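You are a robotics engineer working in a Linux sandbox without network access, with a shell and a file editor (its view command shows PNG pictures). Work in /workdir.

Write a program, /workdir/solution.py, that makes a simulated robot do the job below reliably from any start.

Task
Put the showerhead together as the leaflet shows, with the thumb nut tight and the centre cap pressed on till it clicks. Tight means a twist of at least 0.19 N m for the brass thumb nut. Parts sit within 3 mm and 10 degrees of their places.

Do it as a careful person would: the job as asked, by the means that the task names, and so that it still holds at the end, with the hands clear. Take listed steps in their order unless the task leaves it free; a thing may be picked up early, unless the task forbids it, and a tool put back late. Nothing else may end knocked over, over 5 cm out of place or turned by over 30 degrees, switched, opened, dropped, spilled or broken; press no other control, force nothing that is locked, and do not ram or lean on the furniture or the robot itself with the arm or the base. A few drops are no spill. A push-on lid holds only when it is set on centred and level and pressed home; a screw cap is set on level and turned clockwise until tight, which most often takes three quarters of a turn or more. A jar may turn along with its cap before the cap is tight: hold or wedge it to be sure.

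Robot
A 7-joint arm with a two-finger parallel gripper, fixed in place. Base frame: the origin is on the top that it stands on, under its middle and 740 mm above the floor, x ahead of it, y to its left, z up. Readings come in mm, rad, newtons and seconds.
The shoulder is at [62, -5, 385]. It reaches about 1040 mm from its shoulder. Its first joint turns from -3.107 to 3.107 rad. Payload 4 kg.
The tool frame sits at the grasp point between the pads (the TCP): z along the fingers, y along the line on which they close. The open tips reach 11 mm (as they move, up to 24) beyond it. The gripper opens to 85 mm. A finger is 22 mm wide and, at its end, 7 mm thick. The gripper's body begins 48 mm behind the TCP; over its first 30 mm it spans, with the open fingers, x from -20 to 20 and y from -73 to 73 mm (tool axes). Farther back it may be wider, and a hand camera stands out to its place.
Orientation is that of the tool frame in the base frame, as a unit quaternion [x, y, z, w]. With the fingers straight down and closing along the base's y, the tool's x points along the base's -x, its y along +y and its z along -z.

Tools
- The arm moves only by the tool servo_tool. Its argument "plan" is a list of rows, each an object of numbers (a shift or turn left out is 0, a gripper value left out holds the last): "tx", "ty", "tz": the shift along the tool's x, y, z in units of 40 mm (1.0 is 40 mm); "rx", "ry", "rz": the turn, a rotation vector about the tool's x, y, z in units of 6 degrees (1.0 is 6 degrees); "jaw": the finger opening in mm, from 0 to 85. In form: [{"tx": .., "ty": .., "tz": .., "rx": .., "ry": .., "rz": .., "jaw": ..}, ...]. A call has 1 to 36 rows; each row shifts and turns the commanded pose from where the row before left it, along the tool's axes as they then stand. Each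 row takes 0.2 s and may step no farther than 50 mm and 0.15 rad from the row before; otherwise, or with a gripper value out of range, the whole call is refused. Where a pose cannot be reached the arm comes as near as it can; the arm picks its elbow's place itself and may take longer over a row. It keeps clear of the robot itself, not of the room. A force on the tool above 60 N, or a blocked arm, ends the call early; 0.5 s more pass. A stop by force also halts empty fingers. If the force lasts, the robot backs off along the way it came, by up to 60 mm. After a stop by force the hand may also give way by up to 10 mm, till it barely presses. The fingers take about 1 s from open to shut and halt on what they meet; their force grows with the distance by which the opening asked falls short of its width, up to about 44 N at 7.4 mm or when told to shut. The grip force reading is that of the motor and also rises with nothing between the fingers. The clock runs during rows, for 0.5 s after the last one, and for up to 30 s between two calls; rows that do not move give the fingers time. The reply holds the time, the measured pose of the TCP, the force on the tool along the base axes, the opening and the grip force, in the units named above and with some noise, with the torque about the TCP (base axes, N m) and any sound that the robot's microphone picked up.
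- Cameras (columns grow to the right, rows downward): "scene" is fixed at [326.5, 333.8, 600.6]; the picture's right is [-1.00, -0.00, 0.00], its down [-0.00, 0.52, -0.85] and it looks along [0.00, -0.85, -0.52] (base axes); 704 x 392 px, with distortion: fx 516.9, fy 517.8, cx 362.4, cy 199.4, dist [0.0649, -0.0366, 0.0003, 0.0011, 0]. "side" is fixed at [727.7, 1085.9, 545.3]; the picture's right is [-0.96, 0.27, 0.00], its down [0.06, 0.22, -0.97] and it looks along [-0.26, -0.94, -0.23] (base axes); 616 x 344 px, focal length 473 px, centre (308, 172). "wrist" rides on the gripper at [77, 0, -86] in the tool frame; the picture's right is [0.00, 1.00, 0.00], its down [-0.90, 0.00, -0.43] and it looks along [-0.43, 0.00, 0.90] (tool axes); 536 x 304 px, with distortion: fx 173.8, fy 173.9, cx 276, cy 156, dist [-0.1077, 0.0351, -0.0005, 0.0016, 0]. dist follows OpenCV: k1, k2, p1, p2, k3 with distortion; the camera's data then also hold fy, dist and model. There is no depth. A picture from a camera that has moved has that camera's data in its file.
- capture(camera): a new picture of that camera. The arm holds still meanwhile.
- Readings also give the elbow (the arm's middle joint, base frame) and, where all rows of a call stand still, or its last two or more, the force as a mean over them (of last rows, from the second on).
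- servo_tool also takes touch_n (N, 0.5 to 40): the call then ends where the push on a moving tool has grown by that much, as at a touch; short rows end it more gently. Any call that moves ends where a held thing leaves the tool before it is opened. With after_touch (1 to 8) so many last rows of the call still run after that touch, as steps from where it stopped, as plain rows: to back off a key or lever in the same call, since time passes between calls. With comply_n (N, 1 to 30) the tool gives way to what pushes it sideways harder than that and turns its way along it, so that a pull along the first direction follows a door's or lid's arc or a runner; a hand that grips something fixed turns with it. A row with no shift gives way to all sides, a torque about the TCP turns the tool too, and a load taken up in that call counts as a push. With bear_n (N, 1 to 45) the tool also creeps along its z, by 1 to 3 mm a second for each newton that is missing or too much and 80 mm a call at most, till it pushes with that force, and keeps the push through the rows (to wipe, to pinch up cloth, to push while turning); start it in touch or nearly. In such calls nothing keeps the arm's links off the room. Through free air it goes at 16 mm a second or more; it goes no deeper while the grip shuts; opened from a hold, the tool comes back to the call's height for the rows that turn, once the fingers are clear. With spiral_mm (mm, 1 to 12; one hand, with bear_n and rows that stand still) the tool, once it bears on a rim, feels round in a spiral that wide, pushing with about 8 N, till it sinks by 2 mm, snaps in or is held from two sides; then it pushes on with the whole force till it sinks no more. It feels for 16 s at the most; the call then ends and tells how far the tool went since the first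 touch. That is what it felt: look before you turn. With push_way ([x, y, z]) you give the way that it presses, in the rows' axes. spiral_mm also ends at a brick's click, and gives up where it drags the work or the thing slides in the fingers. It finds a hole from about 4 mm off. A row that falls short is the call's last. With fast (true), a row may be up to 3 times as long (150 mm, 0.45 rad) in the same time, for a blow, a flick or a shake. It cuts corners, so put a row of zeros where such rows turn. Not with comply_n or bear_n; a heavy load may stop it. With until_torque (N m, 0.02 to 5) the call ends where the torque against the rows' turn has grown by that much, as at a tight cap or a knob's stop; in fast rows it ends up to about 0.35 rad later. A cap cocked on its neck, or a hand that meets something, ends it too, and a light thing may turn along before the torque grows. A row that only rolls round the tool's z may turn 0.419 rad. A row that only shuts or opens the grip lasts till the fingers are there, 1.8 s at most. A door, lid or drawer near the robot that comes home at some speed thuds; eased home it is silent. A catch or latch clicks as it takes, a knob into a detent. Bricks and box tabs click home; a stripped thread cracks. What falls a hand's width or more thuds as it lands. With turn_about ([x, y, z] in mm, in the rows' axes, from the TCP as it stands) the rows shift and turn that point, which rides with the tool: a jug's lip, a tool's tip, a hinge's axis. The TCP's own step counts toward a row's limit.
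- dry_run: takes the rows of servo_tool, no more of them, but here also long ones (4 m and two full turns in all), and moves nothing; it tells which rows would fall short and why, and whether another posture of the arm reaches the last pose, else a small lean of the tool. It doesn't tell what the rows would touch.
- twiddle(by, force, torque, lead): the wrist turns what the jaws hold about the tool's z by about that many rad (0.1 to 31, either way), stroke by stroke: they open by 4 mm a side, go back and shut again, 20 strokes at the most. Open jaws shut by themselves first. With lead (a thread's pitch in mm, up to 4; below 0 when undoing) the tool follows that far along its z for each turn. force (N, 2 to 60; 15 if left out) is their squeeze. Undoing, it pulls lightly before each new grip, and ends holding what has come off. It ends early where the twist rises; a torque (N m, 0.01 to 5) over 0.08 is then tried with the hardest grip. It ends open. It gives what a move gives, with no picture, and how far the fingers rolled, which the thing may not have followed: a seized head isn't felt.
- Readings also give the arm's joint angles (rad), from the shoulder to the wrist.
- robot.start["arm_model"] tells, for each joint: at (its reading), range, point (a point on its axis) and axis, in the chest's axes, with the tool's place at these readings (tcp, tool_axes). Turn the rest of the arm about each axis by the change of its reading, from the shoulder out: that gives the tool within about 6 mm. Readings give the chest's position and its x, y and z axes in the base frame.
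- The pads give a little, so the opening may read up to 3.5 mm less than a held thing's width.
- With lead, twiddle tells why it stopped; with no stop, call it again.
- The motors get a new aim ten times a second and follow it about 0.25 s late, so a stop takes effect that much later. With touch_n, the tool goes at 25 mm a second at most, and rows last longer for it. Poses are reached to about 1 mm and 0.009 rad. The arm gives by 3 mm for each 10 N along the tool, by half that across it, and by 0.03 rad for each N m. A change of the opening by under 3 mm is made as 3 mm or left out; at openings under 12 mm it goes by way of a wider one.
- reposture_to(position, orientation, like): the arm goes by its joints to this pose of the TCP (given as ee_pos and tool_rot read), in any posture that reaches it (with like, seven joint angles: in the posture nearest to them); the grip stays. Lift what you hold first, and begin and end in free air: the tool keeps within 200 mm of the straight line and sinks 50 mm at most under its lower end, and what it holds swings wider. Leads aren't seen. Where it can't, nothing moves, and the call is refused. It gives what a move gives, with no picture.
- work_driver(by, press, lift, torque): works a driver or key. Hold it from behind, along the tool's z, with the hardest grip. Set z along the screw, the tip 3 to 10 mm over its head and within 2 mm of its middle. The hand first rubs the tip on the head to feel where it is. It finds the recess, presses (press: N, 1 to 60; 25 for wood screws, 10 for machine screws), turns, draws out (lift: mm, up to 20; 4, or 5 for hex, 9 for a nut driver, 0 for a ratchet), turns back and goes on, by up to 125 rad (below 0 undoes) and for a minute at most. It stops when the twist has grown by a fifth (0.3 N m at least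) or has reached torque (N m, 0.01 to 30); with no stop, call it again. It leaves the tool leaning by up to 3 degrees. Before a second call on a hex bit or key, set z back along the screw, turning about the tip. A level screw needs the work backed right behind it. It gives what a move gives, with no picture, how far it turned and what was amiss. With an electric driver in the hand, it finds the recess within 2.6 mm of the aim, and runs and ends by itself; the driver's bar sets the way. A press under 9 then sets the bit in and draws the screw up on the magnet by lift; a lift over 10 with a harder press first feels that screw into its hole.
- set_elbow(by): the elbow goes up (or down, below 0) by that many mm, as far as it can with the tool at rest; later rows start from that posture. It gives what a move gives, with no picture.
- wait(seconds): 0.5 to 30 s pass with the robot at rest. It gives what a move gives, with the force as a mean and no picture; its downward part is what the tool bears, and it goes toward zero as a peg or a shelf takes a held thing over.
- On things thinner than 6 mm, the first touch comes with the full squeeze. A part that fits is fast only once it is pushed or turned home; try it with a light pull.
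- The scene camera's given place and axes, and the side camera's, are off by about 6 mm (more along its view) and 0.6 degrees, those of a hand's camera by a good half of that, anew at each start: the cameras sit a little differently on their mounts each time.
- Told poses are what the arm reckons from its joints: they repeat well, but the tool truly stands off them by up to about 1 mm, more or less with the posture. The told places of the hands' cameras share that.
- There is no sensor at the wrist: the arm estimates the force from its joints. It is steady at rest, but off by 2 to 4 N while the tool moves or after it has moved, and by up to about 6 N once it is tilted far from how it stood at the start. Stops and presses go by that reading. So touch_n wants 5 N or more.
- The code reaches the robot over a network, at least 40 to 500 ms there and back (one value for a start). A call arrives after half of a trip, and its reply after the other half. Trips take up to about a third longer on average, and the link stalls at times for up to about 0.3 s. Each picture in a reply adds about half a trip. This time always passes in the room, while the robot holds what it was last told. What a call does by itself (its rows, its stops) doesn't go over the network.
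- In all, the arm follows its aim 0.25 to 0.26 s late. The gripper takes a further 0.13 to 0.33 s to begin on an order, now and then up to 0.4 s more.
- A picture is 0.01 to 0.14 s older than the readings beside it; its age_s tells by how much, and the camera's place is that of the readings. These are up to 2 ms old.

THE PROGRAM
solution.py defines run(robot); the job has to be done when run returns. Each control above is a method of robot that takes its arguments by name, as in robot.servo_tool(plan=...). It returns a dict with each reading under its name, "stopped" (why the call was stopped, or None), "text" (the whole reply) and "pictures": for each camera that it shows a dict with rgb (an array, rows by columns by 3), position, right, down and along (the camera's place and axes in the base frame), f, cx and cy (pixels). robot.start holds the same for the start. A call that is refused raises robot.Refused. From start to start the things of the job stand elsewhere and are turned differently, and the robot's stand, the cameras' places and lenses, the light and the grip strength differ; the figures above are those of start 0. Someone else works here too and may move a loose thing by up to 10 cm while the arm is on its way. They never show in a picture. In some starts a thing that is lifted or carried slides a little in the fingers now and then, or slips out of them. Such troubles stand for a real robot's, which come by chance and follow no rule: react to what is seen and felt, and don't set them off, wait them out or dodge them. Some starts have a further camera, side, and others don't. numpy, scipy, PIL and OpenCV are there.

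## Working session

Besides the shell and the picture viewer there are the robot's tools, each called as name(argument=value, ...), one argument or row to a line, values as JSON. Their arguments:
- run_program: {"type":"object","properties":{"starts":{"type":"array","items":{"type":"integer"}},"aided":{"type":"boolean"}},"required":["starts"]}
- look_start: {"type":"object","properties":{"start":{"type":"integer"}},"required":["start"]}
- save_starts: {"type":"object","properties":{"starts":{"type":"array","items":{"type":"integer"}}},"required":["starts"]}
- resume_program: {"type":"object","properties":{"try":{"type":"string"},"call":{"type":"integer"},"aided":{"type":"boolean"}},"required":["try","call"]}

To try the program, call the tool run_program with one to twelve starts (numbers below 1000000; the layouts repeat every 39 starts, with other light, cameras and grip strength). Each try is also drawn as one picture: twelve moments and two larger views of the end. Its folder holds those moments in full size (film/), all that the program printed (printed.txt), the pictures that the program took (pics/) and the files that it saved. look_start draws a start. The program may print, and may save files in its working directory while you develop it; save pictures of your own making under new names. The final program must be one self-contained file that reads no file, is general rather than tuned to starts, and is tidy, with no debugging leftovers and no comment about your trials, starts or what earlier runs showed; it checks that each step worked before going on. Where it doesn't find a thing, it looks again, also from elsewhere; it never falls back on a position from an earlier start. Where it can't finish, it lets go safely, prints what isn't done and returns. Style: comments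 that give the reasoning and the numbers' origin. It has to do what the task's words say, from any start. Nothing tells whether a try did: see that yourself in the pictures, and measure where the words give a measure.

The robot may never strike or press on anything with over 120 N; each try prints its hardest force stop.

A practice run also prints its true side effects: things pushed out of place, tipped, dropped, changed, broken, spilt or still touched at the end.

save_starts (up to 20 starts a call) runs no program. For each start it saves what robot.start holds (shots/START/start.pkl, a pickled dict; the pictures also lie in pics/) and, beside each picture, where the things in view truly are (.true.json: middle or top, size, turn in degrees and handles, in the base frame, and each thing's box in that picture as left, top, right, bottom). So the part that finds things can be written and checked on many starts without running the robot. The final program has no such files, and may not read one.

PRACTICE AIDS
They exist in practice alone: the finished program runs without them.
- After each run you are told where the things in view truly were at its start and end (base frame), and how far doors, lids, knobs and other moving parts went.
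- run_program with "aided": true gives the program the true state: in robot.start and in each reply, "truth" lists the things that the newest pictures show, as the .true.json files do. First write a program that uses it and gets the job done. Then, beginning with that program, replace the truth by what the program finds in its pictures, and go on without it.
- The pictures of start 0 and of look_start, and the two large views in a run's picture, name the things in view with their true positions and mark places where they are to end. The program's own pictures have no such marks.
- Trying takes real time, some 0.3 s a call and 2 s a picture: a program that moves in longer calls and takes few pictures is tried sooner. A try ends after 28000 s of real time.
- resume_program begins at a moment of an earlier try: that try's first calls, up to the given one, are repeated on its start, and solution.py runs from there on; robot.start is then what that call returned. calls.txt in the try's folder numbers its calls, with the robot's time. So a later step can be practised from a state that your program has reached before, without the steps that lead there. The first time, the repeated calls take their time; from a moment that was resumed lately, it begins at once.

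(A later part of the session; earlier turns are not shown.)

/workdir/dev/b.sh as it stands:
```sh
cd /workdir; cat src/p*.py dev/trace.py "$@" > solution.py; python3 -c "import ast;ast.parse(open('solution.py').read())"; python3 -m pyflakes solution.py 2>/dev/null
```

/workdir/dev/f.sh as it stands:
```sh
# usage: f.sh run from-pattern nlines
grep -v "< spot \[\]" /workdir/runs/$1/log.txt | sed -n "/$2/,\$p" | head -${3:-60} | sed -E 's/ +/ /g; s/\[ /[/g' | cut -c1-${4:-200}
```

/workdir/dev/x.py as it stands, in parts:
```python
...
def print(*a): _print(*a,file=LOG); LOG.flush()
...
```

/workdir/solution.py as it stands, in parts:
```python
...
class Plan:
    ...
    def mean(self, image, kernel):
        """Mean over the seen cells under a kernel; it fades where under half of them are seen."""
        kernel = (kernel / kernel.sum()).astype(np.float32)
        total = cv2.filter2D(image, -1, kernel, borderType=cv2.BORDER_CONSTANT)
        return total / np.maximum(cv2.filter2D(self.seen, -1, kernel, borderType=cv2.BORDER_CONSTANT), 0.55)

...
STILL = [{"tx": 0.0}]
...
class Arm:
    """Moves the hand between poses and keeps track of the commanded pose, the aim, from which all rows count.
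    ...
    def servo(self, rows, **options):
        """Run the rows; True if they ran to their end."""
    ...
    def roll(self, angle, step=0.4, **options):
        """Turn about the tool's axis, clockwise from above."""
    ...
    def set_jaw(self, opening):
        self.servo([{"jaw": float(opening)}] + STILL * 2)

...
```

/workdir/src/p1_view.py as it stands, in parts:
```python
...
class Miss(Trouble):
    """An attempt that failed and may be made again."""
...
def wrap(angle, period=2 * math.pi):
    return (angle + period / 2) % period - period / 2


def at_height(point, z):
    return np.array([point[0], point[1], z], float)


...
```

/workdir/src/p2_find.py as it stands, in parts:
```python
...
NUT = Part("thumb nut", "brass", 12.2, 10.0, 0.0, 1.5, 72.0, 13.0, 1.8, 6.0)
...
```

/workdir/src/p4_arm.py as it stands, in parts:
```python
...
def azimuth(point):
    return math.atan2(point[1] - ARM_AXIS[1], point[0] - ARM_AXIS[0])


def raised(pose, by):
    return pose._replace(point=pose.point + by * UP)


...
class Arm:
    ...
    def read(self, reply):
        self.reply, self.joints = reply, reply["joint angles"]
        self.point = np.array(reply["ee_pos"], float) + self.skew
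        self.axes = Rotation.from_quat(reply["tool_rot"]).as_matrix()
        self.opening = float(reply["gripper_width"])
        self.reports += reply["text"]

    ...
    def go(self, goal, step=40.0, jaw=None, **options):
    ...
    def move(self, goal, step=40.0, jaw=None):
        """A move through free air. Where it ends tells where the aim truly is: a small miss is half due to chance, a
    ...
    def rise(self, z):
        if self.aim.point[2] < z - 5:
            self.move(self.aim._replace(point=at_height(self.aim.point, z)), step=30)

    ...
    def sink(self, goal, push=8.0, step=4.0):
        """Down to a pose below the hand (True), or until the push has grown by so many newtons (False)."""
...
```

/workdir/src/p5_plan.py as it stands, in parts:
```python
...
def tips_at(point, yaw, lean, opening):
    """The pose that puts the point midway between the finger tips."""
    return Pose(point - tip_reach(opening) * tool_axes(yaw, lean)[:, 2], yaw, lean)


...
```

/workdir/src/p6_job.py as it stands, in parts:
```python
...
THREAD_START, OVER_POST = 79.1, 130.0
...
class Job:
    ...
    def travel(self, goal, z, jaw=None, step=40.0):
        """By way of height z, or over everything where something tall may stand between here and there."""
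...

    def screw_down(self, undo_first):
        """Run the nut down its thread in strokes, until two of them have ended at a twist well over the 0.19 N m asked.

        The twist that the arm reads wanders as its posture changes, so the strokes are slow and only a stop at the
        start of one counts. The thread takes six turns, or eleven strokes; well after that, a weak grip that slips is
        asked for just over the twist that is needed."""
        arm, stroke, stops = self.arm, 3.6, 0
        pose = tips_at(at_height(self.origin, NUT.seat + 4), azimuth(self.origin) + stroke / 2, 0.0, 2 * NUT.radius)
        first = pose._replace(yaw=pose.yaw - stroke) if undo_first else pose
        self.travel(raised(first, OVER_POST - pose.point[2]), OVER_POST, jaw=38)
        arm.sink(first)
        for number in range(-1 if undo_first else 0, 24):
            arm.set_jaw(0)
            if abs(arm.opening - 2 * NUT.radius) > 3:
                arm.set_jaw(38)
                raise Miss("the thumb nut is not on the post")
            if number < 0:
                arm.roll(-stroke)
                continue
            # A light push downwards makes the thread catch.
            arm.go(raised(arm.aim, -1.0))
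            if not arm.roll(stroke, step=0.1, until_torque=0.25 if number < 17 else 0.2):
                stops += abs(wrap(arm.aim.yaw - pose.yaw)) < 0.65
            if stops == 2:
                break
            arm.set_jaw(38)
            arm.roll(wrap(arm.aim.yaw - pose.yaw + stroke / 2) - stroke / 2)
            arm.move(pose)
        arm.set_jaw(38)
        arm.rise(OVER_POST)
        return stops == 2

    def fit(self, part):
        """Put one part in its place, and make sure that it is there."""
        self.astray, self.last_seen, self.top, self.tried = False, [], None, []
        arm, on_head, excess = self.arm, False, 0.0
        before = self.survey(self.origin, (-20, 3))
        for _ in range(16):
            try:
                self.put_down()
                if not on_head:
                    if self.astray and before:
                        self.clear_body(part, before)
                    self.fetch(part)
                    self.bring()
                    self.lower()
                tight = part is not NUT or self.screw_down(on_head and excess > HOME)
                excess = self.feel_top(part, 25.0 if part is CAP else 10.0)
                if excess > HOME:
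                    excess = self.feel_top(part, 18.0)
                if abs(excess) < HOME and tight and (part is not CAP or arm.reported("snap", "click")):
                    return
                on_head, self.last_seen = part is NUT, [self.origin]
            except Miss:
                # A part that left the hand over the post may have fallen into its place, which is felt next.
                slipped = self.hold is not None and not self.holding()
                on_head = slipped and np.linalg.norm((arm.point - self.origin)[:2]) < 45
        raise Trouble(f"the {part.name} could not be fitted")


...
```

```bash
cd /workdir; sh dev/f.sh 034_start5 "> screw_down" 90 150 | awk 'NR<12 || NR>50'; cat dev/x.py | head -30
```

```text
 > screw_down False 
 #187 t288 servo14 [318.35 -459.9 129.75] F [-0.6 -0.4 0.8] Tz -0.08 w 38.4 g 0.0 J3 -0.96 J7 1.09 e588 
 #188 t290 servo8 [318.75 -459.2 99.95] F [-1.4 1.1 1.1] Tz 0.05 w 38.4 g 0.0 J3 -0.92 J7 1.06 e573 {'touch_n': 8.0} 
 #189 t292 servo3 [319.15 -459.9 100.55] F [-0.1 -0.5 0.9] Tz 0.03 w 26.0 g 35.7 J3 -0.92 J7 1.06 e573 
 #190 t292 servo1 [319.15 -459.9 100.55] F [0.3 1.2 3.1] Tz 0.03 w 26.0 g 35.4 J3 -0.92 J7 1.06 e573 
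 #191 t301 servo36 [319.15 -459.4 98.85] F [2.4 -1. 0.8] Tz 0.1 w 25.7 g 36.1 J3 -0.10 J7 -1.90 e650 {'until_torque': 0.25} 
 #192 t303 servo3 [318.25 -459.4 99.55] F [-1.1 -0.6 0.3] Tz 0.06 w 38.4 g 0.1 J3 -0.10 J7 -1.89 e650 
 #193 t306 servo9 [318.45 -459.9 99.45] F [2. -1. 0.2] Tz 0.07 w 38.4 g 0.2 J3 -1.16 J7 0.96 e521 
 #194 t307 servo1 [318.55 -459.7 100.65] F [1. -0.6 0.4] Tz 0.06 w 38.4 g 0.1 J3 -1.16 J7 0.96 e522 
 #195 t309 servo3 [319.05 -460.2 100.65] F [2.7 -2.5 0.9] Tz 0.02 w 25.7 g 35.4 J3 -1.16 J7 0.96 e522 
 #196 t310 servo1 [319.05 -460.2 100.65] F [1.9 -3. 2.6] Tz 0.02 w 25.7 g 35.8 J3 -1.16 J7 0.96 e522 
 #236 t415 servo1 [319.75 -459.7 100.35] F [1. 1.1 2.5] Tz -0.1 w 38.4 g 0.1 J3 -1.28 J7 0.92 e488 
 #237 t417 servo3 [319.55 -460.1 100.35] F [1.3 -0.4 2.7] Tz -0.1 w 25.2 g 35.9 J3 -1.28 J7 0.92 e488 
 #238 t417 servo1 [319.55 -460.1 100.35] F [3.3 0.4 4.8] Tz -0.1 w 25.2 g 36.0 J3 -1.28 J7 0.92 e488 
 #239 t426 servo36 [319.15 -460.4 99.65] F [2.9 -3.5 0.9] Tz -0.13 w 25.2 g 35.4 J3 -1.03 J7 -1.22 e551 {'until_torque': 0.25} ['stopped in row 23: th
 #240 t428 servo3 [319.15 -460.4 99.55] F [1.5 -1.7 0.5] Tz -0.16 w 38.4 g 0.0 J3 -1.03 J7 -1.22 e551 
 #241 t431 servo6 [319.05 -460.2 100.05] F [0.1 2. 2.3] Tz 0.08 w 38.4 g 0.1 J3 -1.31 J7 0.92 e482 
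 #242 t432 servo1 [319.05 -460.3 99.65] F [0.2 2.1 1.7] Tz 0.13 w 38.4 g 0.1 J3 -1.30 J7 0.92 e483 
 #243 t433 servo3 [319.45 -460.1 99.85] F [1.6 -0.6 1.7] Tz 0.08 w 25.7 g 35.9 J3 -1.30 J7 0.91 e483 
 #244 t434 servo1 [319.45 -460.1 99.85] F [0.1 1.5 3.8] Tz 0.08 w 25.7 g 35.5 J3 -1.30 J7 0.91 e483 
 #245 t442 servo36 [319.15 -460. 99.15] F [1.6 -0.5 0.7] Tz 0.07 w 25.7 g 35.8 J3 -0.83 J7 -2.48 e587 {'until_torque': 0.25} 
 #246 t443 servo3 [319.15 -460. 99.05] F [1.4 -0.2 0.6] Tz 0.03 w 38.4 g 0.0 J3 -0.83 J7 -2.48 e587 
 #247 t447 servo9 [318.95 -459.2 98.75] F [-1.3 0.6 1.1] Tz -0.06 w 38.4 g 0.1 J3 -1.32 J7 0.92 e477 
 #248 t448 servo1 [319.05 -459.1 100.05] F [-1. -0.1 0.8] Tz -0.09 w 38.4 g 0.1 J3 -1.32 J7 0.91 e478 
 #249 t450 servo3 [319.55 -459.9 100.25] F [0.9 -2.1 1. ] Tz 0.0 w 25.2 g 35.3 J3 -1.32 J7 0.91 e478 
 #250 t451 servo1 [319.55 -459.9 100.25] F [1.6 0. 3.1] Tz -0.01 w 25.2 g 35.9 J3 -1.32 J7 0.91 e478 
 #251 t459 servo36 [318.45 -460. 99.25] F [1. -2.4 2.1] Tz 0.08 w 25.2 g 36.0 J3 -0.87 J7 -2.51 e582 {'until_torque': 0.25} 
 #252 t461 servo3 [319.05 -459.2 99.55] F [-1.4 0.5 0.7] Tz 0.04 w 38.4 g 0.2 J3 -0.87 J7 -2.51 e582 
 #253 t465 servo9 [319.35 -459.1 98.85] F [-0.6 -0.4 -1.1] Tz 0.0 w 38.4 g 0.1 J3 -1.33 J7 0.91 e472 
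 #254 t466 servo1 [318.75 -459.6 100.15] F [-0.5 0.5 -0.7] Tz -0.02 w 38.4 g 0.1 J3 -1.33 J7 0.91 e474 
 #255 t467 servo3 [319.45 -460.2 100.25] F [1.4 -1.6 -0.5] Tz -0.04 w 25.7 g 36.2 J3 -1.33 J7 0.91 e474 
 #256 t468 servo1 [319.45 -460.3 100.25] F [1.8 0. 1.6] Tz -0.01 w 25.7 g 36.1 J3 -1.33 J7 0.91 e473 
 #257 t477 servo36 [318.85 -460.3 99.25] F [1.4 1.2 0.8] Tz 0.08 w 25.2 g 36.0 J3 -1.00 J7 -2.00 e557 {'until_torque': 0.25} ['stopped in row 32: the 
 #258 t478 servo3 [318.85 -460.3 99.25] F [1.5 1.3 0.8] Tz 0.09 w 38.4 g 0.0 J3 -1.00 J7 -2.00 e557 
 #259 t482 servo8 [319.05 -460.4 99.35] F [-1.3 0.2 0.5] Tz 0.07 w 38.4 g 0.1 J3 -1.35 J7 0.91 e468 
 #260 t482 servo1 [318.85 -460.1 100.35] F [-1.1 0.6 0.8] Tz 0.0 w 38.4 g 0.1 J3 -1.35 J7 0.90 e469 
 #261 t484 servo3 [319.25 -460.2 100.45] F [-0.4 -1. 1.9] Tz -0.04 w 26.0 g 35.7 J3 -1.35 J7 0.90 e470 
 #262 t485 servo1 [319.25 -460.2 100.45] F [-0.2 -1.6 3.2] Tz -0.02 w 26.0 g 36.3 J3 -1.35 J7 0.90 e470 
 #263 t493 servo36 [319.05 -459.9 99.65] F [0.8 -0.6 -0.7] Tz -0.08 w 25.7 g 36.3 J3 -1.09 J7 -1.61 e537 {'until_torque': 0.25} ['stopped in row 27: t
 #264 t494 servo3 [319.05 -459.9 99.65] F [0.8 0.6 -0.8] Tz 0.01 w 37.6 g 0.0 J3 -1.09 J7 -1.61 e537 
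 #265 t498 servo7 [318.75 -460. 99.75] F [0.4 1.3 0.4] Tz 0.21 w 37.6 g 0.1 J3 -1.36 J7 0.92 e465 
 #266 t498 servo1 [318.65 -460. 99.65] F [0.4 1.4 0.4] Tz 0.21 w 37.6 g 0.1 J3 -1.36 J7 0.91 e465 
 #267 t500 servo3 [318.85 -460.3 99.75] F [1.6 0. 0.3] Tz 0.22 w 25.7 g 35.3 J3 -1.36 J7 0.91 e465 
 #268 t501 servo1 [318.85 -460.3 99.75] F [0.6 1.2 2.7] Tz 0.22 w 25.7 g 35.8 J3 -1.36 J7 0.91 e465 
 #269 t507 servo36 [318.85 -460.1 98.75] F [0.2 -0.3 1.9] Tz 0.0 w 25.2 g 35.6 J3 -1.24 J7 -0.60 e500 {'until_torque': 0.25} ['stopped in row 17: the 
 #270 t508 servo3 [318.85 -460.1 98.65] F [-0.1 -0.5 1.9] Tz 0.03 w 38.4 g 0.1 J3 -1.24 J7 -0.60 e500 
 #271 t511 servo4 [318.35 -460.6 98.45] F [0.4 0.5 1.3] Tz 0.12 w 38.4 g 0.2 J3 -1.38 J7 0.90 e458 
 #272 t511 servo1 [318.85 -460.2 99.65] F [0.4 0.3 0.9] Tz 0.03 w 38.4 g 0.0 J3 -1.38 J7 0.90 e460 
 #273 t513 servo3 [318.95 -460.5 99.75] F [0.9 -0.7 1.9] Tz 0.05 w 25.7 g 35.9 J3 -1.38 J7 0.90 e460 
 #274 t514 servo1 [318.95 -460.5 99.75] F [1.2 -1.8 2.4] Tz 0.15 w 25.7 g 35.6 J3 -1.38 J7 0.90 e460 
 #275 t515 servo36 [319.25 -460.1 99.75] F [1.1 0.2 1.5] Tz 0.18 w 25.7 g 35.6 J3 -1.37 J7 0.88 e463 {'until_torque': 0.25} ['stopped in row 2: the to
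LOG=open('log.txt','w')
_print=print
def print(*a): _print(*a,file=LOG); LOG.flush()
def cam_over(c,z,yaw,lean=0.):
    R=tool_axes(yaw,lean); o=R@CAMERA
    return Pose(np.array([c[0]-o[0],c[1]-o[1],z]),yaw,lean)
M4=[318.28456,-458.63392,3.31864,0.22139,-3.07454,-0.56827,-0.00428,0.00394,-0.00398]
def settle(a,goal,tol=0.35,n=4,**k):
    a.go(goal,**k)
    for i in range(n):
        e=goal.point-a.point
        if np.hypot(*e[:2])<tol and abs(e[2])<0.7: break
        a.go(Pose(a.aim.point+0.8*e,goal.yaw,goal.lean))
def shift(a,d,**k): return a.go(Pose(a.aim.point+np.array(d,float),a.aim.yaw,a.aim.lean),**k)
def look(a,*names):
    r=a.robot.capture(camera='wrist'); v=a.view_of(r['pictures']['wrist'],'wrist')
    v.truth=r.get('truth')
    for t in v.truth or []:
        if any(n in t['name'] for n in names): print('   truth',{k:x for k,x in t.items() if k!='box'},'tcp',a.point)
    return v
def inhand(a,part,held):
    v=look(a,part.name); e=a.point+a.axes@held
    f=fit_part([v],part,e,[5,5,.01]); g=fit_part([v],part,e,[5,5,5]); print('inhand',held,'exp',e,(f.values-e)@a.axes,round(f.share,2),round(f.error,2),(g.values-e)@a.axes,round(g.share,2),round(g.error,2))
    return v
def approach(a,part,c,yaw,lean,tipz,xoff=0,opening=None):
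    a.go(Pose(at_height(a.point,135),a.aim.yaw,a.aim.lean)); a.aim=a.pose
    g=cam_over(c,130,yaw,lean)
    a.go(g,jaw=opening or min(85,2*part.radius+18)); a.set_jaw(opening or min(85,2*part.radius+18))
    v=look(a,part.name)
    f=fit_part([v],part,at_height(c,part.rest),[10,10,.01]); print('top',f)
```

```bash
cd /workdir; cat > dev/x_tq.py <<'EOF'

def run(robot):
    arm = Arm(robot); L=open('log.txt','w')
    def tz(): return arm.reply['wrist_torque'][2]
    print(arm.reply['text'])
    for k,(ang,step) in enumerate([(0.1,0.1),(0.1,0.1),(0.2,0.1),(0.2,0.1),(0.3,0.1),(0.3,0.1),(0.3,0.05),(0.6,0.1),(0.2,0.1),(0.2,0.1)]):
        arm.set_jaw(0); t0=tz()
        arm.roll(ang,step); a=[tz()]
        for _ in range(2): arm.servo(STILL*2); a.append(tz())
        if k==0: print(arm.reply['text'])
        arm.set_jaw(38); b=[tz()]
        arm.servo(STILL*2); b.append(tz())
        print(ang,step,'before',t0,'held',a,'open',b,'diff %.2f'%(np.mean(a[1:])-np.mean(b)),'g',arm.reply['joint angles'][6], 'heard' in arm.reports)
        arm.roll(-ang)
EOF
cat src/p*.py dev/x_tq.py > solution.py; sed -n '245p;275p' runs/034_start5/calls.txt | cut -c1-100
```

```text
245 441.8 s servo_tool
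275 514.7 s servo_tool
```

resume_program(
  try="runs/034_start5",
  call=276,
)

```text
start 5: the program ran to its end; ended at 599 s after 70 calls; force stops 0; side effects: none; picture: runs/035_start5/film.png
truly, at the start (base frame, mm): green flow limiter middle [535.0, -560.0, 10.0], turned -165.0 degrees; black seal middle [411.0, -623.0, 20.0], turned 133.0 degrees; orange rotor middle [167.0, -621.0, 5.0], turned -103.0 degrees; white spray chamber middle [362.0, -283.0, 11.0], turned 63.0 degrees; blue nozzle mat middle [464.0, -680.0, 25.0], turned 153.0 degrees; chrome face plate middle [517.0, -737.0, 22.0], turned 118.0 degrees; brass thumb nut middle [240.0, -351.0, 5.0], turned 77.0 degrees; white centre cap middle [418.0, -415.0, 7.0], turned 20.0 degrees; leaflet middle [11.0, -684.0, 133.0], turned 139.0 degrees; kitchen roll middle [-360.0, -361.0, 115.0], turned 135.0 degrees
truly, at the end (base frame, mm): green flow limiter middle [303.0, -462.0, 41.0], turned -103.0 degrees; black seal middle [319.0, -459.0, 39.0], turned -123.0 degrees; orange rotor middle [319.0, -460.0, 55.0], turned -177.0 degrees; white spray chamber middle [318.0, -460.0, 53.0], turned 46.0 degrees; blue nozzle mat middle [318.0, -459.0, 68.0], turned -176.0 degrees; chrome face plate middle [318.0, -459.0, 70.0], turned 91.0 degrees; brass thumb nut middle [318.0, -459.0, 77.0], turned -2.0 degrees; white centre cap middle [418.0, -415.0, 7.0], turned 20.0 degrees; oak peg board middle [464.0, -680.0, 13.0], turned 133.0 degrees; leaflet middle [11.0, -684.0, 133.0], turned 139.0 degrees
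time: 516.5
ee_pos: [318.5, -459.8, 100.2]
tool_rot: [0.936, 0.352, 0.002, 0.004]
wrist_force: [0.5, 0.3, 1.0]
mean force: [0.73, 0.24, 1.04]
wrist_torque: [-0.26, 0.0, 0.21]
gripper_width: 38.4
gripper_force: 0.1
joint angles: [-1.667, 1.4, -1.374, 1.543, 1.396, 1.374, 0.876]
elbow: [9.9, -411.0, 462.9]
joints allow a turn about the tool's z of: [5.585, -2.094]
chest position: [0.1, 0.0, 384.8]
chest axes: [[1.0, 0.0, 0.0], [0.0, 1.0, 0.0], [0.0, 0.0, 1.0]]
time: 521.1
ee_pos: [318.7, -459.6, 100.2]
tool_rot: [0.951, 0.308, 0.002, 0.005]
wrist_force: [1.6, 1.0, 0.3]
mean force: [1.4, 1.02, 0.53]
wrist_torque: [-0.25, -0.09, 0.14]
gripper_width: 26.0
gripper_force: 36.1
joint angles: [-1.665, 1.391, -1.363, 1.545, 1.388, 1.363, 0.784]
elbow: [11.1, -410.0, 466.1]
joints allow a turn about the tool's z of: [5.585, -2.269]
chest position: [0.1, 0.0, 384.8]
chest axes: [[1.0, 0.0, 0.0], [0.0, 1.0, 0.0], [0.0, 0.0, 1.0]]
0.1 0.1 before 0.13 held [0.28, 0.16, 0.14] open [0.04, 0.05] diff 0.11 g 0.784 False
0.1 0.1 before -0.03 held [0.19, 0.15, -0.03] open [-0.02, -0.03] diff 0.08 g 0.782 False
0.2 0.1 before -0.01 held [0.27, 0.13, 0.05] open [0.06, 0.06] diff 0.03 g 0.684 False
0.2 0.1 before 0.11 held [0.01, -0.06, -0.17] open [-0.18, -0.18] diff 0.06 g 0.684 False
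0.3 0.1 before -0.24 held [0.06, 0.05, 0.02] open [-0.05, -0.05] diff 0.09 g 0.586 False
0.3 0.1 before 0.18 held [0.11, -0.05, -0.04] open [-0.06, -0.05] diff 0.01 g 0.578 False
0.3 0.05 before 0.14 held [0.05, -0.07, -0.05] open [-0.11, -0.11] diff 0.05 g 0.576 False
0.6 0.1 before -0.08 held [0.26, 0.08, 0.16] open [-0.07, -0.07] diff 0.19 g 0.271 False
0.2 0.1 before -0.02 held [0.31, 0.17, 0.15] open [0.08, 0.1] diff 0.07 g 0.667 False
0.2 0.1 before 0.14 held [0.09, 0.02, 0.05] open [0.01, 0.01] diff 0.03 g 0.665 False
```

```bash
cd /workdir; for r in runs/02[0-9]* runs/032* runs/034*; do if grep -aq "until_torque" $r/log.txt 2>/dev/null; then echo -n "$r g=$(grep -a until_torque $r/log.txt | head -1 | sed -E 's/.* g ([0-9.]*).*/\1/') "; grep -a "until_torque" $r/log.txt | sed -E "s/.*Tz ([-0-9.]*) w ([0-9.]*) g ([0-9.]*).*until_torque': ([0-9.]*)\}(.*)/\5/; s/ *\['stopped in row /R/; s/: the .*//; s/^ *$/-/" | tr '\n' ' ' | cut -c1-300; echo; fi; done; grep -l twiddle runs/*/solution.py runs/*/calls.txt; grep -c "set_e" runs/034*/log.txt; grep -a "set_e" runs/034*/log.txt | cut -c1-250 | head -5
```

```text
runs/020_start0 g=21.2 R2 - - R4 - - - - - - - - - R8 R3 R3 

runs/023_start13 g=20.3 - - - - - - - - R7 R13 - - R3 R4 R4 

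runs/023_start25 g=17.3 R3 - - - - R7 - - R2 - - - - - - R2 R4 R3 

runs/023_start37 g=18.0  ['stops so far: 1']  ['stops so far: 1', 'stopped in row 2  ['stops so far: 1']  ['stops so far: 1']  ['stops so far: 1']  ['stops so far: 1']  ['stops so far: 1']  ['stops so far: 1']  ['stops so far: 1']  ['stops so far: 1', 'stopped in row 6  ['stops so far: 1']  ['stops so far: 1']  ['stops so 

runs/023_start9 g=19.1 - - - - - - - - - R10 R18 - - R2 R3 - - R2 - - R2 R4 - - R5 R10 R4 R10 - - - R2 R5 - - R2 R16 R10 

runs/032_start13 g=20.7 - - - - - - - - - - R22 R3 

runs/032_start21 g=41.2 - - - - - - - - R11 - - R12 

runs/032_start37 g=28.9 - - - R21 R25 

runs/034_start1 g=21.9 - R6 - - - - - - - - - R21 R6 

runs/034_start2 g=20.5 - - - - - - - - - - R16 R6 R5 

runs/034_start3 g=35.9 - - R15 - - - - R15 - R30 - R33 R8 R4 R3 

runs/034_start5 g=36.1 - - - - - R4 - R11 R23 - - R32 R27 R17 R2 

runs/034_start6 g=31.0 - - - - - - - - - - R16 R5 R2 

runs/034_start7 g=33.5 - - - - - - - - - - R15 R7 R4 R4 

runs/014_start4/solution.py
runs/015_start4/solution.py
runs/017_start4/solution.py
runs/025_start9/solution.py
runs/014_start4/calls.txt
runs/015_start4/calls.txt
runs/016_start4/calls.txt
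runs/017_start4/calls.txt
runs/018_start4/calls.txt
runs/025_start9/calls.txt
runs/034_start1/log.txt:1
runs/034_start2/log.txt:1
runs/034_start3/log.txt:1
runs/034_start5/log.txt:1
runs/034_start6/log.txt:1
runs/034_start7/log.txt:1
runs/034_start1/log.txt: #286 t583 set_e0 [ 352.61 -423.65  134.99] F [-1.1  0.3  1.5] Tz 0.01 w 13.6 g 0.1 J3 -0.31 J7 0.88 e668 {'by': 200.0} ['out of reach, approached as far as the arm can: row 1'] 
runs/034_start2/log.txt: #263 t528 set_e0 [ 211.75 -564.33  134.5 ] F [ 0.2 -1.4 -0.9] Tz -0.17 w 12.3 g 0.1 J3 -0.17 J7 1.38 e634 {'by': 200.0} ['out of reach, approached as far as the arm can: row 1'] 
runs/034_start3/log.txt: #285 t651 set_e0 [ 317.39 -459.26  135.16] F [ 1.9  2.  -0.7] Tz 0.06 w 13.2 g 0.0 J3 -0.22 J7 1.06 e667 {'by': 200.0} ['out of reach, approached as far as the arm can: row 1'] 
runs/034_start5/log.txt: #281 t525 set_e0 [ 318.85 -459.8   134.75] F [-0.4  2.9  1. ] Tz -0.15 w 13.6 g 0.0 J3 -0.26 J7 1.02 e664 {'by': 200.0} ['out of reach, approached as far as the arm can: row 1'] 
runs/034_start6/log.txt: #272 t501 set_e0 [ 248.3  -389.25  135.2 ] F [0.4 0.7 0. ] Tz -0.07 w 13.2 g 0.0 J3 -0.18 J7 1.10 e709 {'by': 200.0} ['out of reach, approached as far as the arm can: row 1'] 
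```

```bash
cd /workdir; python3 - <<'EOF'
def sub(f,a,b):
    s=open(f).read(); assert s.count(a)==1,(f,a,s.count(a)); open(f,'w').write(s.replace(a,b))
s=open('src/p6_job.py').read()
a=s.index('    def screw_down'); b=s.index('    def fit(self, part)')
s=s[:a]+'''    def screw_down(self, undo_first):
        """Run the nut down its thread in slow strokes, which end where the twist has grown well over the 0.19 N m asked.

        The twist that the arm reads wanders by nearly as much, so one stop proves nothing: the nut is tight when three
        strokes in a row stop at once. A weak grip slips at about 0.25 N m and so stops only now and then. There, three
        stops count that come well after the six turns that the thread takes."""
        arm, stroke, turned, prompt, late = self.arm, 3.6, 0.0, 0, 0
        pose = tips_at(at_height(self.origin, NUT.seat + 4), azimuth(self.origin) + stroke / 2, 0.0, 2 * NUT.radius)
        first = pose._replace(yaw=pose.yaw - stroke) if undo_first else pose
        self.travel(raised(first, OVER_POST - pose.point[2]), OVER_POST, jaw=38)
        arm.sink(first)
        for number in range(-1 if undo_first else 0, 28):
            arm.set_jaw(0)
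            if abs(arm.opening - 2 * NUT.radius) > 3:
                arm.set_jaw(38)
                raise Miss("the thumb nut is not on the post")
            if number < 0:
                arm.roll(-stroke)
                continue
            # A light push downwards makes the thread catch.
            arm.go(raised(arm.aim, -1.0))
            stopped = not arm.roll(stroke, step=0.1, until_torque=0.25 if turned < 50 else 0.2)
            angle = wrap(pose.yaw - arm.aim.yaw - stroke / 2) + stroke / 2
            turned += angle
            prompt, late = prompt + 1 if angle < 0.8 else 0, late + (stopped and turned > 42)
            arm.set_jaw(38)
            if 3 in (prompt, late):
                break
            arm.roll(-angle)
            arm.move(pose)
        arm.rise(OVER_POST)
        return 3 in (prompt, late)

'''+s[b:]
open('src/p6_job.py','w').write(s)
EOF
sh dev/f.sh 034_start1 "> fit flow" 32 190
```

```text
> fit flow limiter 
 #15 t29 servo7 [302.69 -461.32 310.6 ] F [0.8 0.6 0.5] Tz -0.11 w 85.3 g 0.1 J3 -0.86 J7 1.26 e700 
 #16 t32 servo13 [309.79 -360.72 310.5 ] F [0. -0.8 0.5] Tz -0.04 w 85.3 g 0.0 J3 -0.50 J7 -0.23 e765 
 #17 shot7 wrist truth [414. -684. 0.] yaw -140.0 tilt 0
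 > put_down 
 > fetch flow limiter 
 > locate flow limiter 
 < spot [[0.86,[417.5 -692.5 13.3]],[0.36,[430. -690. 13.3]]]
 < spot [[0.71,[410. -680. 13.3]]]
 < spot [[0.60,[417.5 -662.5 13.3]],[0.59,[420. -680. 13.3]],[0.31,[415. -650. 13.3]]]
 #18 t36 servo8 [400.47 -659.8 309.16] F [-0.1 0. 0.2] Tz -0.13 w 85.3 g 0.0 J3 -0.39 J7 -0.09 e584 
 #19 shot8 wrist truth [414. -684. 0.] yaw -140.0 tilt 0
 < spot [[0.51,[412.5 -684. 13.3]]]
 > close_in flow limiter [412.5 -684. 13.3] 
 #20 t38 servo5 [376.76 -615.35 150.04] F [-0.6 -0.4 -1. ] Tz 0.04 w 85.3 g 0.2 J3 -0.35 J7 -0.12 e536 
 #21 shot9 wrist truth [414. -684. 0.] yaw -140.0 tilt 0
 < spot [[0.95,[414. -684. 13.3]]]
 < close_in [view,0.95,[414. -684. 13.3]]
 < fit_part Fit([413.64 -683.47 -0. ],1.00,0.12)
 < locate [[413.64 -683.47 9.5 ],[0. 0. 1.],[view,view]]
 < choose_grip P([410.02 -675.7 33.15],-65,12)
 #22 t40 servo2 [410.13 -675.94 150.42] F [-0.6 0.9 -0.1] Tz -0.15 w 26.1 g 0.0 J3 -0.32 J7 -0.17 e526 
 #23 t41 servo2 [410.03 -675.74 79.22] F [-0.9 0.6 1.5] Tz -0.12 w 26.1 g 0.0 J3 -0.34 J7 -0.19 e489 
 #24 shot10 wrist truth [414. -684. 0.] yaw -140.0 tilt 0
 < fit_part Fit([413.9 -684. -0. ],0.97,0.13)
 > grip flow limiter [413.64 -683.47 -0. ] P([410.02 -675.7 33.15],-65,12) 0.00 
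 #25 t42 servo2 [409.48 -675.56 61.79] F [1.1 0.2 1.1] Tz 0.18 w 26.1 g 0.1 J3 -0.33 J7 -0.19 e479 
 #26 t44 servo6 [409.68 -675.66 33.19] F [0.8 0.1 1.2] Tz -0.05 w 26.1 g 0.0 J3 -0.32 J7 -0.19 e461 {'touch_n': 8.0} 
 #27 t46 servo3 [409.78 -675.66 32.89] F [1. -0.1 1.3] Tz -0.04 w 0.0 g 17.5 J3 -0.32 J7 -0.19 e460 
 > release 
 #28 t48 servo3 [409.68 -675.66 32.89] F [0.9 0.1 1.3] Tz -0.04 w 22.9 g 0.1 J3 -0.32 J7 -0.19 e460 
 #29 t49 servo3 [409.68 -675.66 48.49] F [0.7 1. -0.1] Tz -0.14 w 22.9 g 0.1 J3 -0.32 J7 -0.19 e471 
```

```bash
cd /workdir; sh dev/b.sh
```

```text
(no output)
```

run_program(
  starts=[8,9,10,11,15,16,17,18,30,33,34,36],
  aided=true,
)

```text
start 8: the program ran to its end; ended at 593 s after 317 calls; force stops 0; side effects: none; picture: runs/036_start8/film.png
truly, at the start (base frame, mm): green flow limiter middle [344.0, -662.0, 10.0], turned -36.0 degrees; black seal middle [402.0, -555.0, 20.0], turned 143.0 degrees; orange rotor middle [562.0, -543.0, 5.0], turned 6.0 degrees; white spray chamber middle [332.0, -306.0, 11.0], turned 96.0 degrees; blue nozzle mat middle [464.0, -602.0, 25.0], turned 163.0 degrees; chrome face plate middle [526.0, -649.0, 22.0], turned 128.0 degrees; brass thumb nut middle [132.0, -384.0, 5.0], turned 64.0 degrees; white centre cap middle [87.0, -361.0, 7.0], turned -70.0 degrees
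truly, at the end (base frame, mm): green flow limiter middle [338.0, -427.0, 41.0], turned 29.0 degrees; black seal middle [354.0, -424.0, 39.0], turned 156.0 degrees; orange rotor middle [354.0, -424.0, 55.0], turned -5.0 degrees; white spray chamber middle [353.0, -424.0, 53.0], turned 75.0 degrees; blue nozzle mat middle [354.0, -424.0, 68.0], turned -172.0 degrees; chrome face plate middle [354.0, -424.0, 70.0], turned 98.0 degrees; brass thumb nut middle [354.0, -424.0, 77.0], turned -15.0 degrees; white centre cap middle [354.0, -424.0, 90.0], turned -40.0 degrees; oak peg board middle [464.0, -602.0, 13.0], turned 143.0 degrees; leaflet middle [204.0, -725.0, 133.0], turned 137.0 degrees
The showerhead is put together.

start 9: the program ran to its end; ended at 594 s after 335 calls; force stops 0; side effects: none; picture: runs/036_start9/film.png
truly, at the start (base frame, mm): green flow limiter middle [204.0, -230.0, 10.0], turned -110.0 degrees; black seal middle [370.0, -511.0, 20.0], turned 157.0 degrees; orange rotor middle [191.0, -482.0, 5.0], turned 76.0 degrees; white spray chamber middle [108.0, -176.0, 11.0], turned 10.0 degrees; blue nozzle mat middle [441.0, -542.0, 25.0], turned 177.0 degrees; chrome face plate middle [513.0, -572.0, 22.0], turned 142.0 degrees; brass thumb nut middle [90.0, -305.0, 5.0], turned 159.0 degrees; white centre cap middle [309.0, -248.0, 7.0], turned -152.0 degrees; oak peg board middle [441.0, -542.0, 13.0], turned 157.0 degrees; leaflet middle [-21.0, -572.0, 133.0], turned 147.0 degrees
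truly, at the end (base frame, mm): green flow limiter middle [268.0, -356.0, 41.0], turned 116.0 degrees; black seal middle [283.0, -353.0, 39.0], turned -124.0 degrees; orange rotor middle [283.0, -353.0, 55.0], turned 75.0 degrees; white spray chamber middle [283.0, -353.0, 53.0], turned -69.0 degrees; blue nozzle mat middle [283.0, -353.0, 68.0], turned -176.0 degrees; chrome face plate middle [283.0, -354.0, 70.0], turned 94.0 degrees; brass thumb nut middle [283.0, -353.0, 77.0], turned -177.0 degrees; white centre cap middle [283.0, -353.0, 90.0], turned -166.0 degrees; oak peg board middle [442.0, -542.0, 13.0], turned 157.0 degrees; leaflet middle [-21.0, -572.0, 133.0], turned 147.0 degrees
The showerhead is put together.

start 10: the program ran to its end; ended at 650 s after 312 calls; force stops 0; side effects: none; picture: runs/036_start10/film.png
truly, at the start (base frame, mm): green flow limiter middle [440.0, -476.0, 10.0], turned -144.0 degrees; black seal middle [404.0, -550.0, 20.0], turned 126.0 degrees; orange rotor middle [375.0, -364.0, 5.0], turned -80.0 degrees; white spray chamber middle [25.0, -399.0, 11.0], turned -123.0 degrees; blue nozzle mat middle [450.0, -613.0, 25.0], turned 146.0 degrees; chrome face plate middle [495.0, -676.0, 22.0], turned 111.0 degrees; brass thumb nut middle [167.0, -351.0, 5.0], turned 75.0 degrees; white centre cap middle [232.0, -367.0, 7.0], turned -33.0 degrees; leaflet middle [144.0, -755.0, 133.0], turned 153.0 degrees; oak peg board middle [450.0, -613.0, 13.0], turned 126.0 degrees
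truly, at the end (base frame, mm): green flow limiter middle [303.0, -463.0, 41.0], turned 102.0 degrees; black seal middle [318.0, -459.0, 39.0], turned -128.0 degrees; orange rotor middle [318.0, -460.0, 55.0], turned -85.0 degrees; white spray chamber middle [318.0, -459.0, 53.0], turned -89.0 degrees; blue nozzle mat middle [318.0, -459.0, 68.0], turned -172.0 degrees; chrome face plate middle [319.0, -460.0, 70.0], turned 99.0 degrees; brass thumb nut middle [318.0, -459.0, 77.0], turned 28.0 degrees; white centre cap middle [318.0, -459.0, 90.0], turned -74.0 degrees; oak peg board middle [450.0, -613.0, 13.0], turned 126.0 degrees; leaflet middle [144.0, -755.0, 133.0], turned 153.0 degrees
The showerhead is put together.

start 11: the program ran to its end; ended at 613 s after 304 calls; force stops 0; side effects: none; picture: runs/036_start11/film.png
truly, at the start (base frame, mm): green flow limiter middle [217.0, -375.0, 10.0], turned -140.0 degrees; black seal middle [197.0, -603.0, 20.0], turned 167.0 degrees; orange rotor middle [356.0, -460.0, 5.0], turned 174.0 degrees; white spray chamber middle [-1.0, -268.0, 11.0], turned 157.0 degrees; blue nozzle mat middle [273.0, -621.0, 25.0], turned -173.0 degrees; chrome face plate middle [349.0, -639.0, 22.0], turned 152.0 degrees; brass thumb nut middle [91.0, -541.0, 5.0], turned 50.0 degrees; white centre cap middle [122.0, -330.0, 7.0], turned -68.0 degrees; leaflet middle [5.0, -732.0, 133.0], turned 143.0 degrees; oak peg board middle [273.0, -621.0, 13.0], turned 167.0 degrees
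truly, at the end (base frame, mm): green flow limiter middle [126.0, -427.0, 41.0], turned 51.0 degrees; black seal middle [142.0, -425.0, 39.0], turned -113.0 degrees; orange rotor middle [142.0, -425.0, 55.0], turned 147.0 degrees; white spray chamber middle [141.0, -424.0, 53.0], turned -179.0 degrees; blue nozzle mat middle [141.0, -424.0, 68.0], turned -174.0 degrees; chrome face plate middle [141.0, -424.0, 70.0], turned 96.0 degrees; brass thumb nut middle [141.0, -424.0, 77.0], turned 96.0 degrees; white centre cap middle [141.0, -424.0, 90.0], turned -114.0 degrees; oak peg board middle [273.0, -621.0, 13.0], turned 167.0 degrees; leaflet middle [5.0, -732.0, 133.0], turned 143.0 degrees
The showerhead is put together.

start 15: the program ran to its end; ended at 655 s after 312 calls; force stops 0; side effects: none; picture: runs/036_start15/film.png
truly, at the start (base frame, mm): green flow limiter middle [199.0, -359.0, 10.0], turned 112.0 degrees; black seal middle [322.0, -569.0, 20.0], turned 117.0 degrees; orange rotor middle [414.0, -415.0, 5.0], turned -1.0 degrees; white spray chamber middle [-8.0, -395.0, 11.0], turned 116.0 degrees; blue nozzle mat middle [357.0, -639.0, 25.0], turned 137.0 degrees; chrome face plate middle [392.0, -709.0, 22.0], turned 102.0 degrees; brass thumb nut middle [71.0, -349.0, 5.0], turned -143.0 degrees; white centre cap middle [159.0, -575.0, 7.0], turned 169.0 degrees; leaflet middle [-9.0, -659.0, 133.0], turned 139.0 degrees
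truly, at the end (base frame, mm): green flow limiter middle [232.0, -462.0, 41.0], turned -32.0 degrees; black seal middle [248.0, -460.0, 39.0], turned -133.0 degrees; orange rotor middle [248.0, -460.0, 55.0], turned -24.0 degrees; white spray chamber middle [248.0, -459.0, 53.0], turned 140.0 degrees; blue nozzle mat middle [248.0, -460.0, 68.0], turned -175.0 degrees; chrome face plate middle [248.0, -460.0, 70.0], turned 97.0 degrees; brass thumb nut middle [248.0, -460.0, 77.0], turned -116.0 degrees; white centre cap middle [248.0, -460.0, 90.0], turned 169.0 degrees; oak peg board middle [357.0, -639.0, 13.0], turned 117.0 degrees; leaflet middle [-9.0, -659.0, 133.0], turned 139.0 degrees
The showerhead is put together.

start 16: the program ran to its end; ended at 911 s after 453 calls; force stops 0; side effects: none; picture: runs/036_start16/film.png
truly, at the start (base frame, mm): green flow limiter middle [470.0, -485.0, 10.0], turned -84.0 degrees; black seal middle [250.0, -551.0, 20.0], turned 140.0 degrees; orange rotor middle [431.0, -525.0, 5.0], turned -139.0 degrees; white spray chamber middle [158.0, -283.0, 11.0], turned -164.0 degrees; blue nozzle mat middle [310.0, -601.0, 25.0], turned 160.0 degrees; chrome face plate middle [370.0, -650.0, 22.0], turned 125.0 degrees; brass thumb nut middle [62.0, -290.0, 5.0], turned -121.0 degrees; white centre cap middle [239.0, -199.0, 7.0], turned 177.0 degrees; leaflet middle [51.0, -635.0, 133.0], turned 139.0 degrees
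truly, at the end (base frame, mm): green flow limiter middle [233.0, -392.0, 41.0], turned 144.0 degrees; black seal middle [248.0, -389.0, 39.0], turned 161.0 degrees; orange rotor middle [248.0, -389.0, 55.0], turned 153.0 degrees; white spray chamber middle [247.0, -389.0, 53.0], turned 155.0 degrees; blue nozzle mat middle [248.0, -389.0, 68.0], turned -175.0 degrees; chrome face plate middle [248.0, -389.0, 70.0], turned 95.0 degrees; brass thumb nut middle [248.0, -389.0, 77.0], turned 119.0 degrees; white centre cap middle [248.0, -389.0, 90.0], turned 162.0 degrees; oak peg board middle [310.0, -601.0, 13.0], turned 140.0 degrees; leaflet middle [51.0, -635.0, 133.0], turned 139.0 degrees
The showerhead is put together.

start 17: the program ran to its end; ended at 2564 s after 1638 calls; force stops 4, the hardest at 60 N; side effects: none; picture: runs/036_start17/film.png
truly, at the start (base frame, mm): green flow limiter middle [528.0, -508.0, 10.0], turned 142.0 degrees; black seal middle [396.0, -565.0, 20.0], turned 113.0 degrees; orange rotor middle [268.0, -352.0, 5.0], turned -24.0 degrees; white spray chamber middle [33.0, -284.0, 11.0], turned 137.0 degrees; blue nozzle mat middle [426.0, -637.0, 25.0], turned 133.0 degrees; chrome face plate middle [456.0, -709.0, 22.0], turned 98.0 degrees; brass thumb nut middle [152.0, -348.0, 5.0], turned 41.0 degrees; white centre cap middle [9.0, -511.0, 7.0], turned 12.0 degrees
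truly, at the end (base frame, mm): black seal middle [319.0, -459.0, 39.0], turned -129.0 degrees; orange rotor middle [319.0, -460.0, 55.0], turned -30.0 degrees; white spray chamber middle [318.0, -459.0, 53.0], turned -174.0 degrees; blue nozzle mat middle [258.0, -382.0, 5.0], turned -21.0 degrees; chrome face plate middle [318.0, -459.0, 66.0], turned 95.0 degrees; brass thumb nut middle [152.0, -348.0, 5.0], turned 41.0 degrees; white centre cap middle [-69.0, -402.0, 7.0], turned 172.0 degrees; oak peg board middle [426.0, -637.0, 13.0], turned 113.0 degrees; leaflet middle [186.0, -778.0, 133.0], turned 141.0 degrees
Stopped: the face plate could not be fitted. Not fitted: face plate, thumb nut, centre cap.

start 18: the program ran to its end; ended at 654 s after 308 calls; force stops 0; side effects: none; picture: runs/036_start18/film.png
truly, at the start (base frame, mm): green flow limiter middle [342.0, -446.0, 10.0], turned 2.0 degrees; black seal middle [165.0, -660.0, 20.0], turned 145.0 degrees; orange rotor middle [274.0, -501.0, 5.0], turned 61.0 degrees; white spray chamber middle [125.0, -392.0, 11.0], turned -141.0 degrees; blue nozzle mat middle [229.0, -705.0, 25.0], turned 165.0 degrees; chrome face plate middle [293.0, -749.0, 22.0], turned 130.0 degrees; brass thumb nut middle [117.0, -296.0, 5.0], turned 122.0 degrees; white centre cap middle [-20.0, -451.0, 7.0], turned 171.0 degrees; oak peg board middle [229.0, -705.0, 13.0], turned 145.0 degrees
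truly, at the end (base frame, mm): green flow limiter middle [162.0, -533.0, 41.0], turned -107.0 degrees; black seal middle [177.0, -531.0, 39.0], turned 160.0 degrees; orange rotor middle [177.0, -530.0, 55.0], turned 41.0 degrees; white spray chamber middle [176.0, -531.0, 53.0], turned -146.0 degrees; blue nozzle mat middle [177.0, -530.0, 68.0], turned -170.0 degrees; chrome face plate middle [177.0, -531.0, 70.0], turned 99.0 degrees; brass thumb nut middle [177.0, -530.0, 77.0], turned 118.0 degrees; white centre cap middle [177.0, -530.0, 90.0], turned -158.0 degrees; oak peg board middle [229.0, -704.0, 13.0], turned 145.0 degrees; leaflet middle [69.0, -857.0, 133.0], turned 146.0 degrees
The showerhead is put together.

start 30: the program ran to its end; ended at 561 s after 318 calls; force stops 0; side effects: none; picture: runs/036_start30/film.png
truly, at the start (base frame, mm): green flow limiter middle [276.0, 625.0, 10.0], turned -56.0 degrees; black seal middle [85.0, 414.0, 20.0], turned 52.0 degrees; orange rotor middle [306.0, 393.0, 5.0], turned 94.0 degrees; white spray chamber middle [371.0, 472.0, 11.0], turned -42.0 degrees; blue nozzle mat middle [36.0, 353.0, 25.0], turned 72.0 degrees; chrome face plate middle [-12.0, 292.0, 22.0], turned 37.0 degrees; brass thumb nut middle [408.0, 720.0, 5.0], turned 132.0 degrees; white centre cap middle [284.0, 760.0, 7.0], turned 120.0 degrees
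truly, at the end (base frame, mm): green flow limiter middle [209.0, 511.0, 41.0], turned -33.0 degrees; black seal middle [212.0, 495.0, 39.0], turned 67.0 degrees; orange rotor middle [212.0, 496.0, 55.0], turned 89.0 degrees; white spray chamber middle [212.0, 495.0, 53.0], turned -23.0 degrees; blue nozzle mat middle [212.0, 495.0, 68.0], turned 4.0 degrees; chrome face plate middle [212.0, 495.0, 70.0], turned 7.0 degrees; brass thumb nut middle [212.0, 495.0, 77.0], turned 113.0 degrees; white centre cap middle [212.0, 495.0, 90.0], turned 120.0 degrees; oak peg board middle [37.0, 353.0, 13.0], turned 52.0 degrees; leaflet middle [-92.0, 611.0, 133.0], turned 62.0 degrees
The showerhead is put together.

start 33: the program ran to its end; ended at 612 s after 321 calls; force stops 0; side effects: none; picture: runs/036_start33/film.png
truly, at the start (base frame, mm): green flow limiter middle [335.0, -584.0, 10.0], turned -71.0 degrees; black seal middle [224.0, -677.0, 20.0], turned 135.0 degrees; orange rotor middle [364.0, -668.0, 5.0], turned 70.0 degrees; white spray chamber middle [316.0, -505.0, 11.0], turned 45.0 degrees; blue nozzle mat middle [280.0, -732.0, 25.0], turned 155.0 degrees; chrome face plate middle [335.0, -787.0, 22.0], turned 120.0 degrees; brass thumb nut middle [216.0, -353.0, 5.0], turned 35.0 degrees; white centre cap middle [26.0, -433.0, 7.0], turned -127.0 degrees; leaflet middle [0.0, -768.0, 133.0], turned 152.0 degrees
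truly, at the end (base frame, mm): green flow limiter middle [162.0, -533.0, 41.0], turned 152.0 degrees; black seal middle [177.0, -531.0, 39.0], turned 161.0 degrees; orange rotor middle [177.0, -530.0, 55.0], turned 60.0 degrees; white spray chamber middle [177.0, -530.0, 53.0], turned 25.0 degrees; blue nozzle mat middle [177.0, -530.0, 68.0], turned -170.0 degrees; chrome face plate middle [177.0, -530.0, 70.0], turned 100.0 degrees; brass thumb nut middle [177.0, -530.0, 77.0], turned 3.0 degrees; white centre cap middle [177.0, -530.0, 90.0], turned -76.0 degrees; oak peg board middle [280.0, -732.0, 13.0], turned 135.0 degrees; leaflet middle [0.0, -768.0, 133.0], turned 152.0 degrees
The showerhead is put together.

start 34: the program ran to its end; ended at 593 s after 328 calls; force stops 0; side effects: none; picture: runs/036_start34/film.png
truly, at the start (base frame, mm): green flow limiter middle [522.0, 255.0, 10.0], turned -128.0 degrees; black seal middle [583.0, 115.0, 20.0], turned 153.0 degrees; orange rotor middle [850.0, 85.0, 5.0], turned 95.0 degrees; white spray chamber middle [348.0, 210.0, 11.0], turned 172.0 degrees; blue nozzle mat middle [653.0, 80.0, 25.0], turned 173.0 degrees; chrome face plate middle [723.0, 45.0, 22.0], turned 138.0 degrees; brass thumb nut middle [408.0, 326.0, 5.0], turned -139.0 degrees; white centre cap middle [280.0, 122.0, 7.0], turned 98.0 degrees; oak peg board middle [653.0, 80.0, 13.0], turned 153.0 degrees
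truly, at the end (base frame, mm): green flow limiter middle [441.0, 137.0, 41.0], turned 99.0 degrees; black seal middle [450.0, 150.0, 39.0], turned 177.0 degrees; orange rotor middle [450.0, 150.0, 55.0], turned 110.0 degrees; white spray chamber middle [450.0, 150.0, 53.0], turned 171.0 degrees; blue nozzle mat middle [450.0, 150.0, 68.0], turned 143.0 degrees; chrome face plate middle [450.0, 150.0, 70.0], turned 143.0 degrees; brass thumb nut middle [450.0, 150.0, 77.0], turned 164.0 degrees; white centre cap middle [450.0, 150.0, 90.0], turned 89.0 degrees; leaflet middle [411.0, -176.0, 133.0], turned -170.0 degrees; oak peg board middle [653.0, 80.0, 13.0], turned 153.0 degrees
The showerhead is put together.

start 36: the program ran to its end; ended at 748 s after 349 calls; force stops 0; side effects: none; picture: runs/036_start36/film.png
truly, at the start (base frame, mm): green flow limiter middle [391.0, -764.0, 10.0], turned 65.0 degrees; black seal middle [228.0, -614.0, 20.0], turned 132.0 degrees; orange rotor middle [132.0, -356.0, 5.0], turned 149.0 degrees; white spray chamber middle [298.0, -438.0, 11.0], turned 99.0 degrees; blue nozzle mat middle [280.0, -672.0, 25.0], turned 152.0 degrees; chrome face plate middle [333.0, -729.0, 22.0], turned 117.0 degrees; brass thumb nut middle [199.0, -368.0, 5.0], turned 42.0 degrees; white centre cap middle [-137.0, -469.0, 7.0], turned -168.0 degrees; leaflet middle [67.0, -731.0, 133.0], turned 144.0 degrees
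truly, at the end (base frame, mm): green flow limiter middle [161.0, -462.0, 41.0], turned 138.0 degrees; black seal middle [177.0, -460.0, 39.0], turned 158.0 degrees; orange rotor middle [177.0, -460.0, 55.0], turned 104.0 degrees; white spray chamber middle [177.0, -459.0, 53.0], turned 59.0 degrees; blue nozzle mat middle [177.0, -460.0, 68.0], turned 98.0 degrees; chrome face plate middle [177.0, -459.0, 70.0], turned 96.0 degrees; brass thumb nut middle [177.0, -460.0, 77.0], turned 1.0 degrees; white centre cap middle [177.0, -460.0, 90.0], turned 66.0 degrees; oak peg board middle [280.0, -672.0, 13.0], turned 132.0 degrees; leaflet middle [67.0, -731.0, 133.0], turned 144.0 degrees
The showerhead is put together.
```

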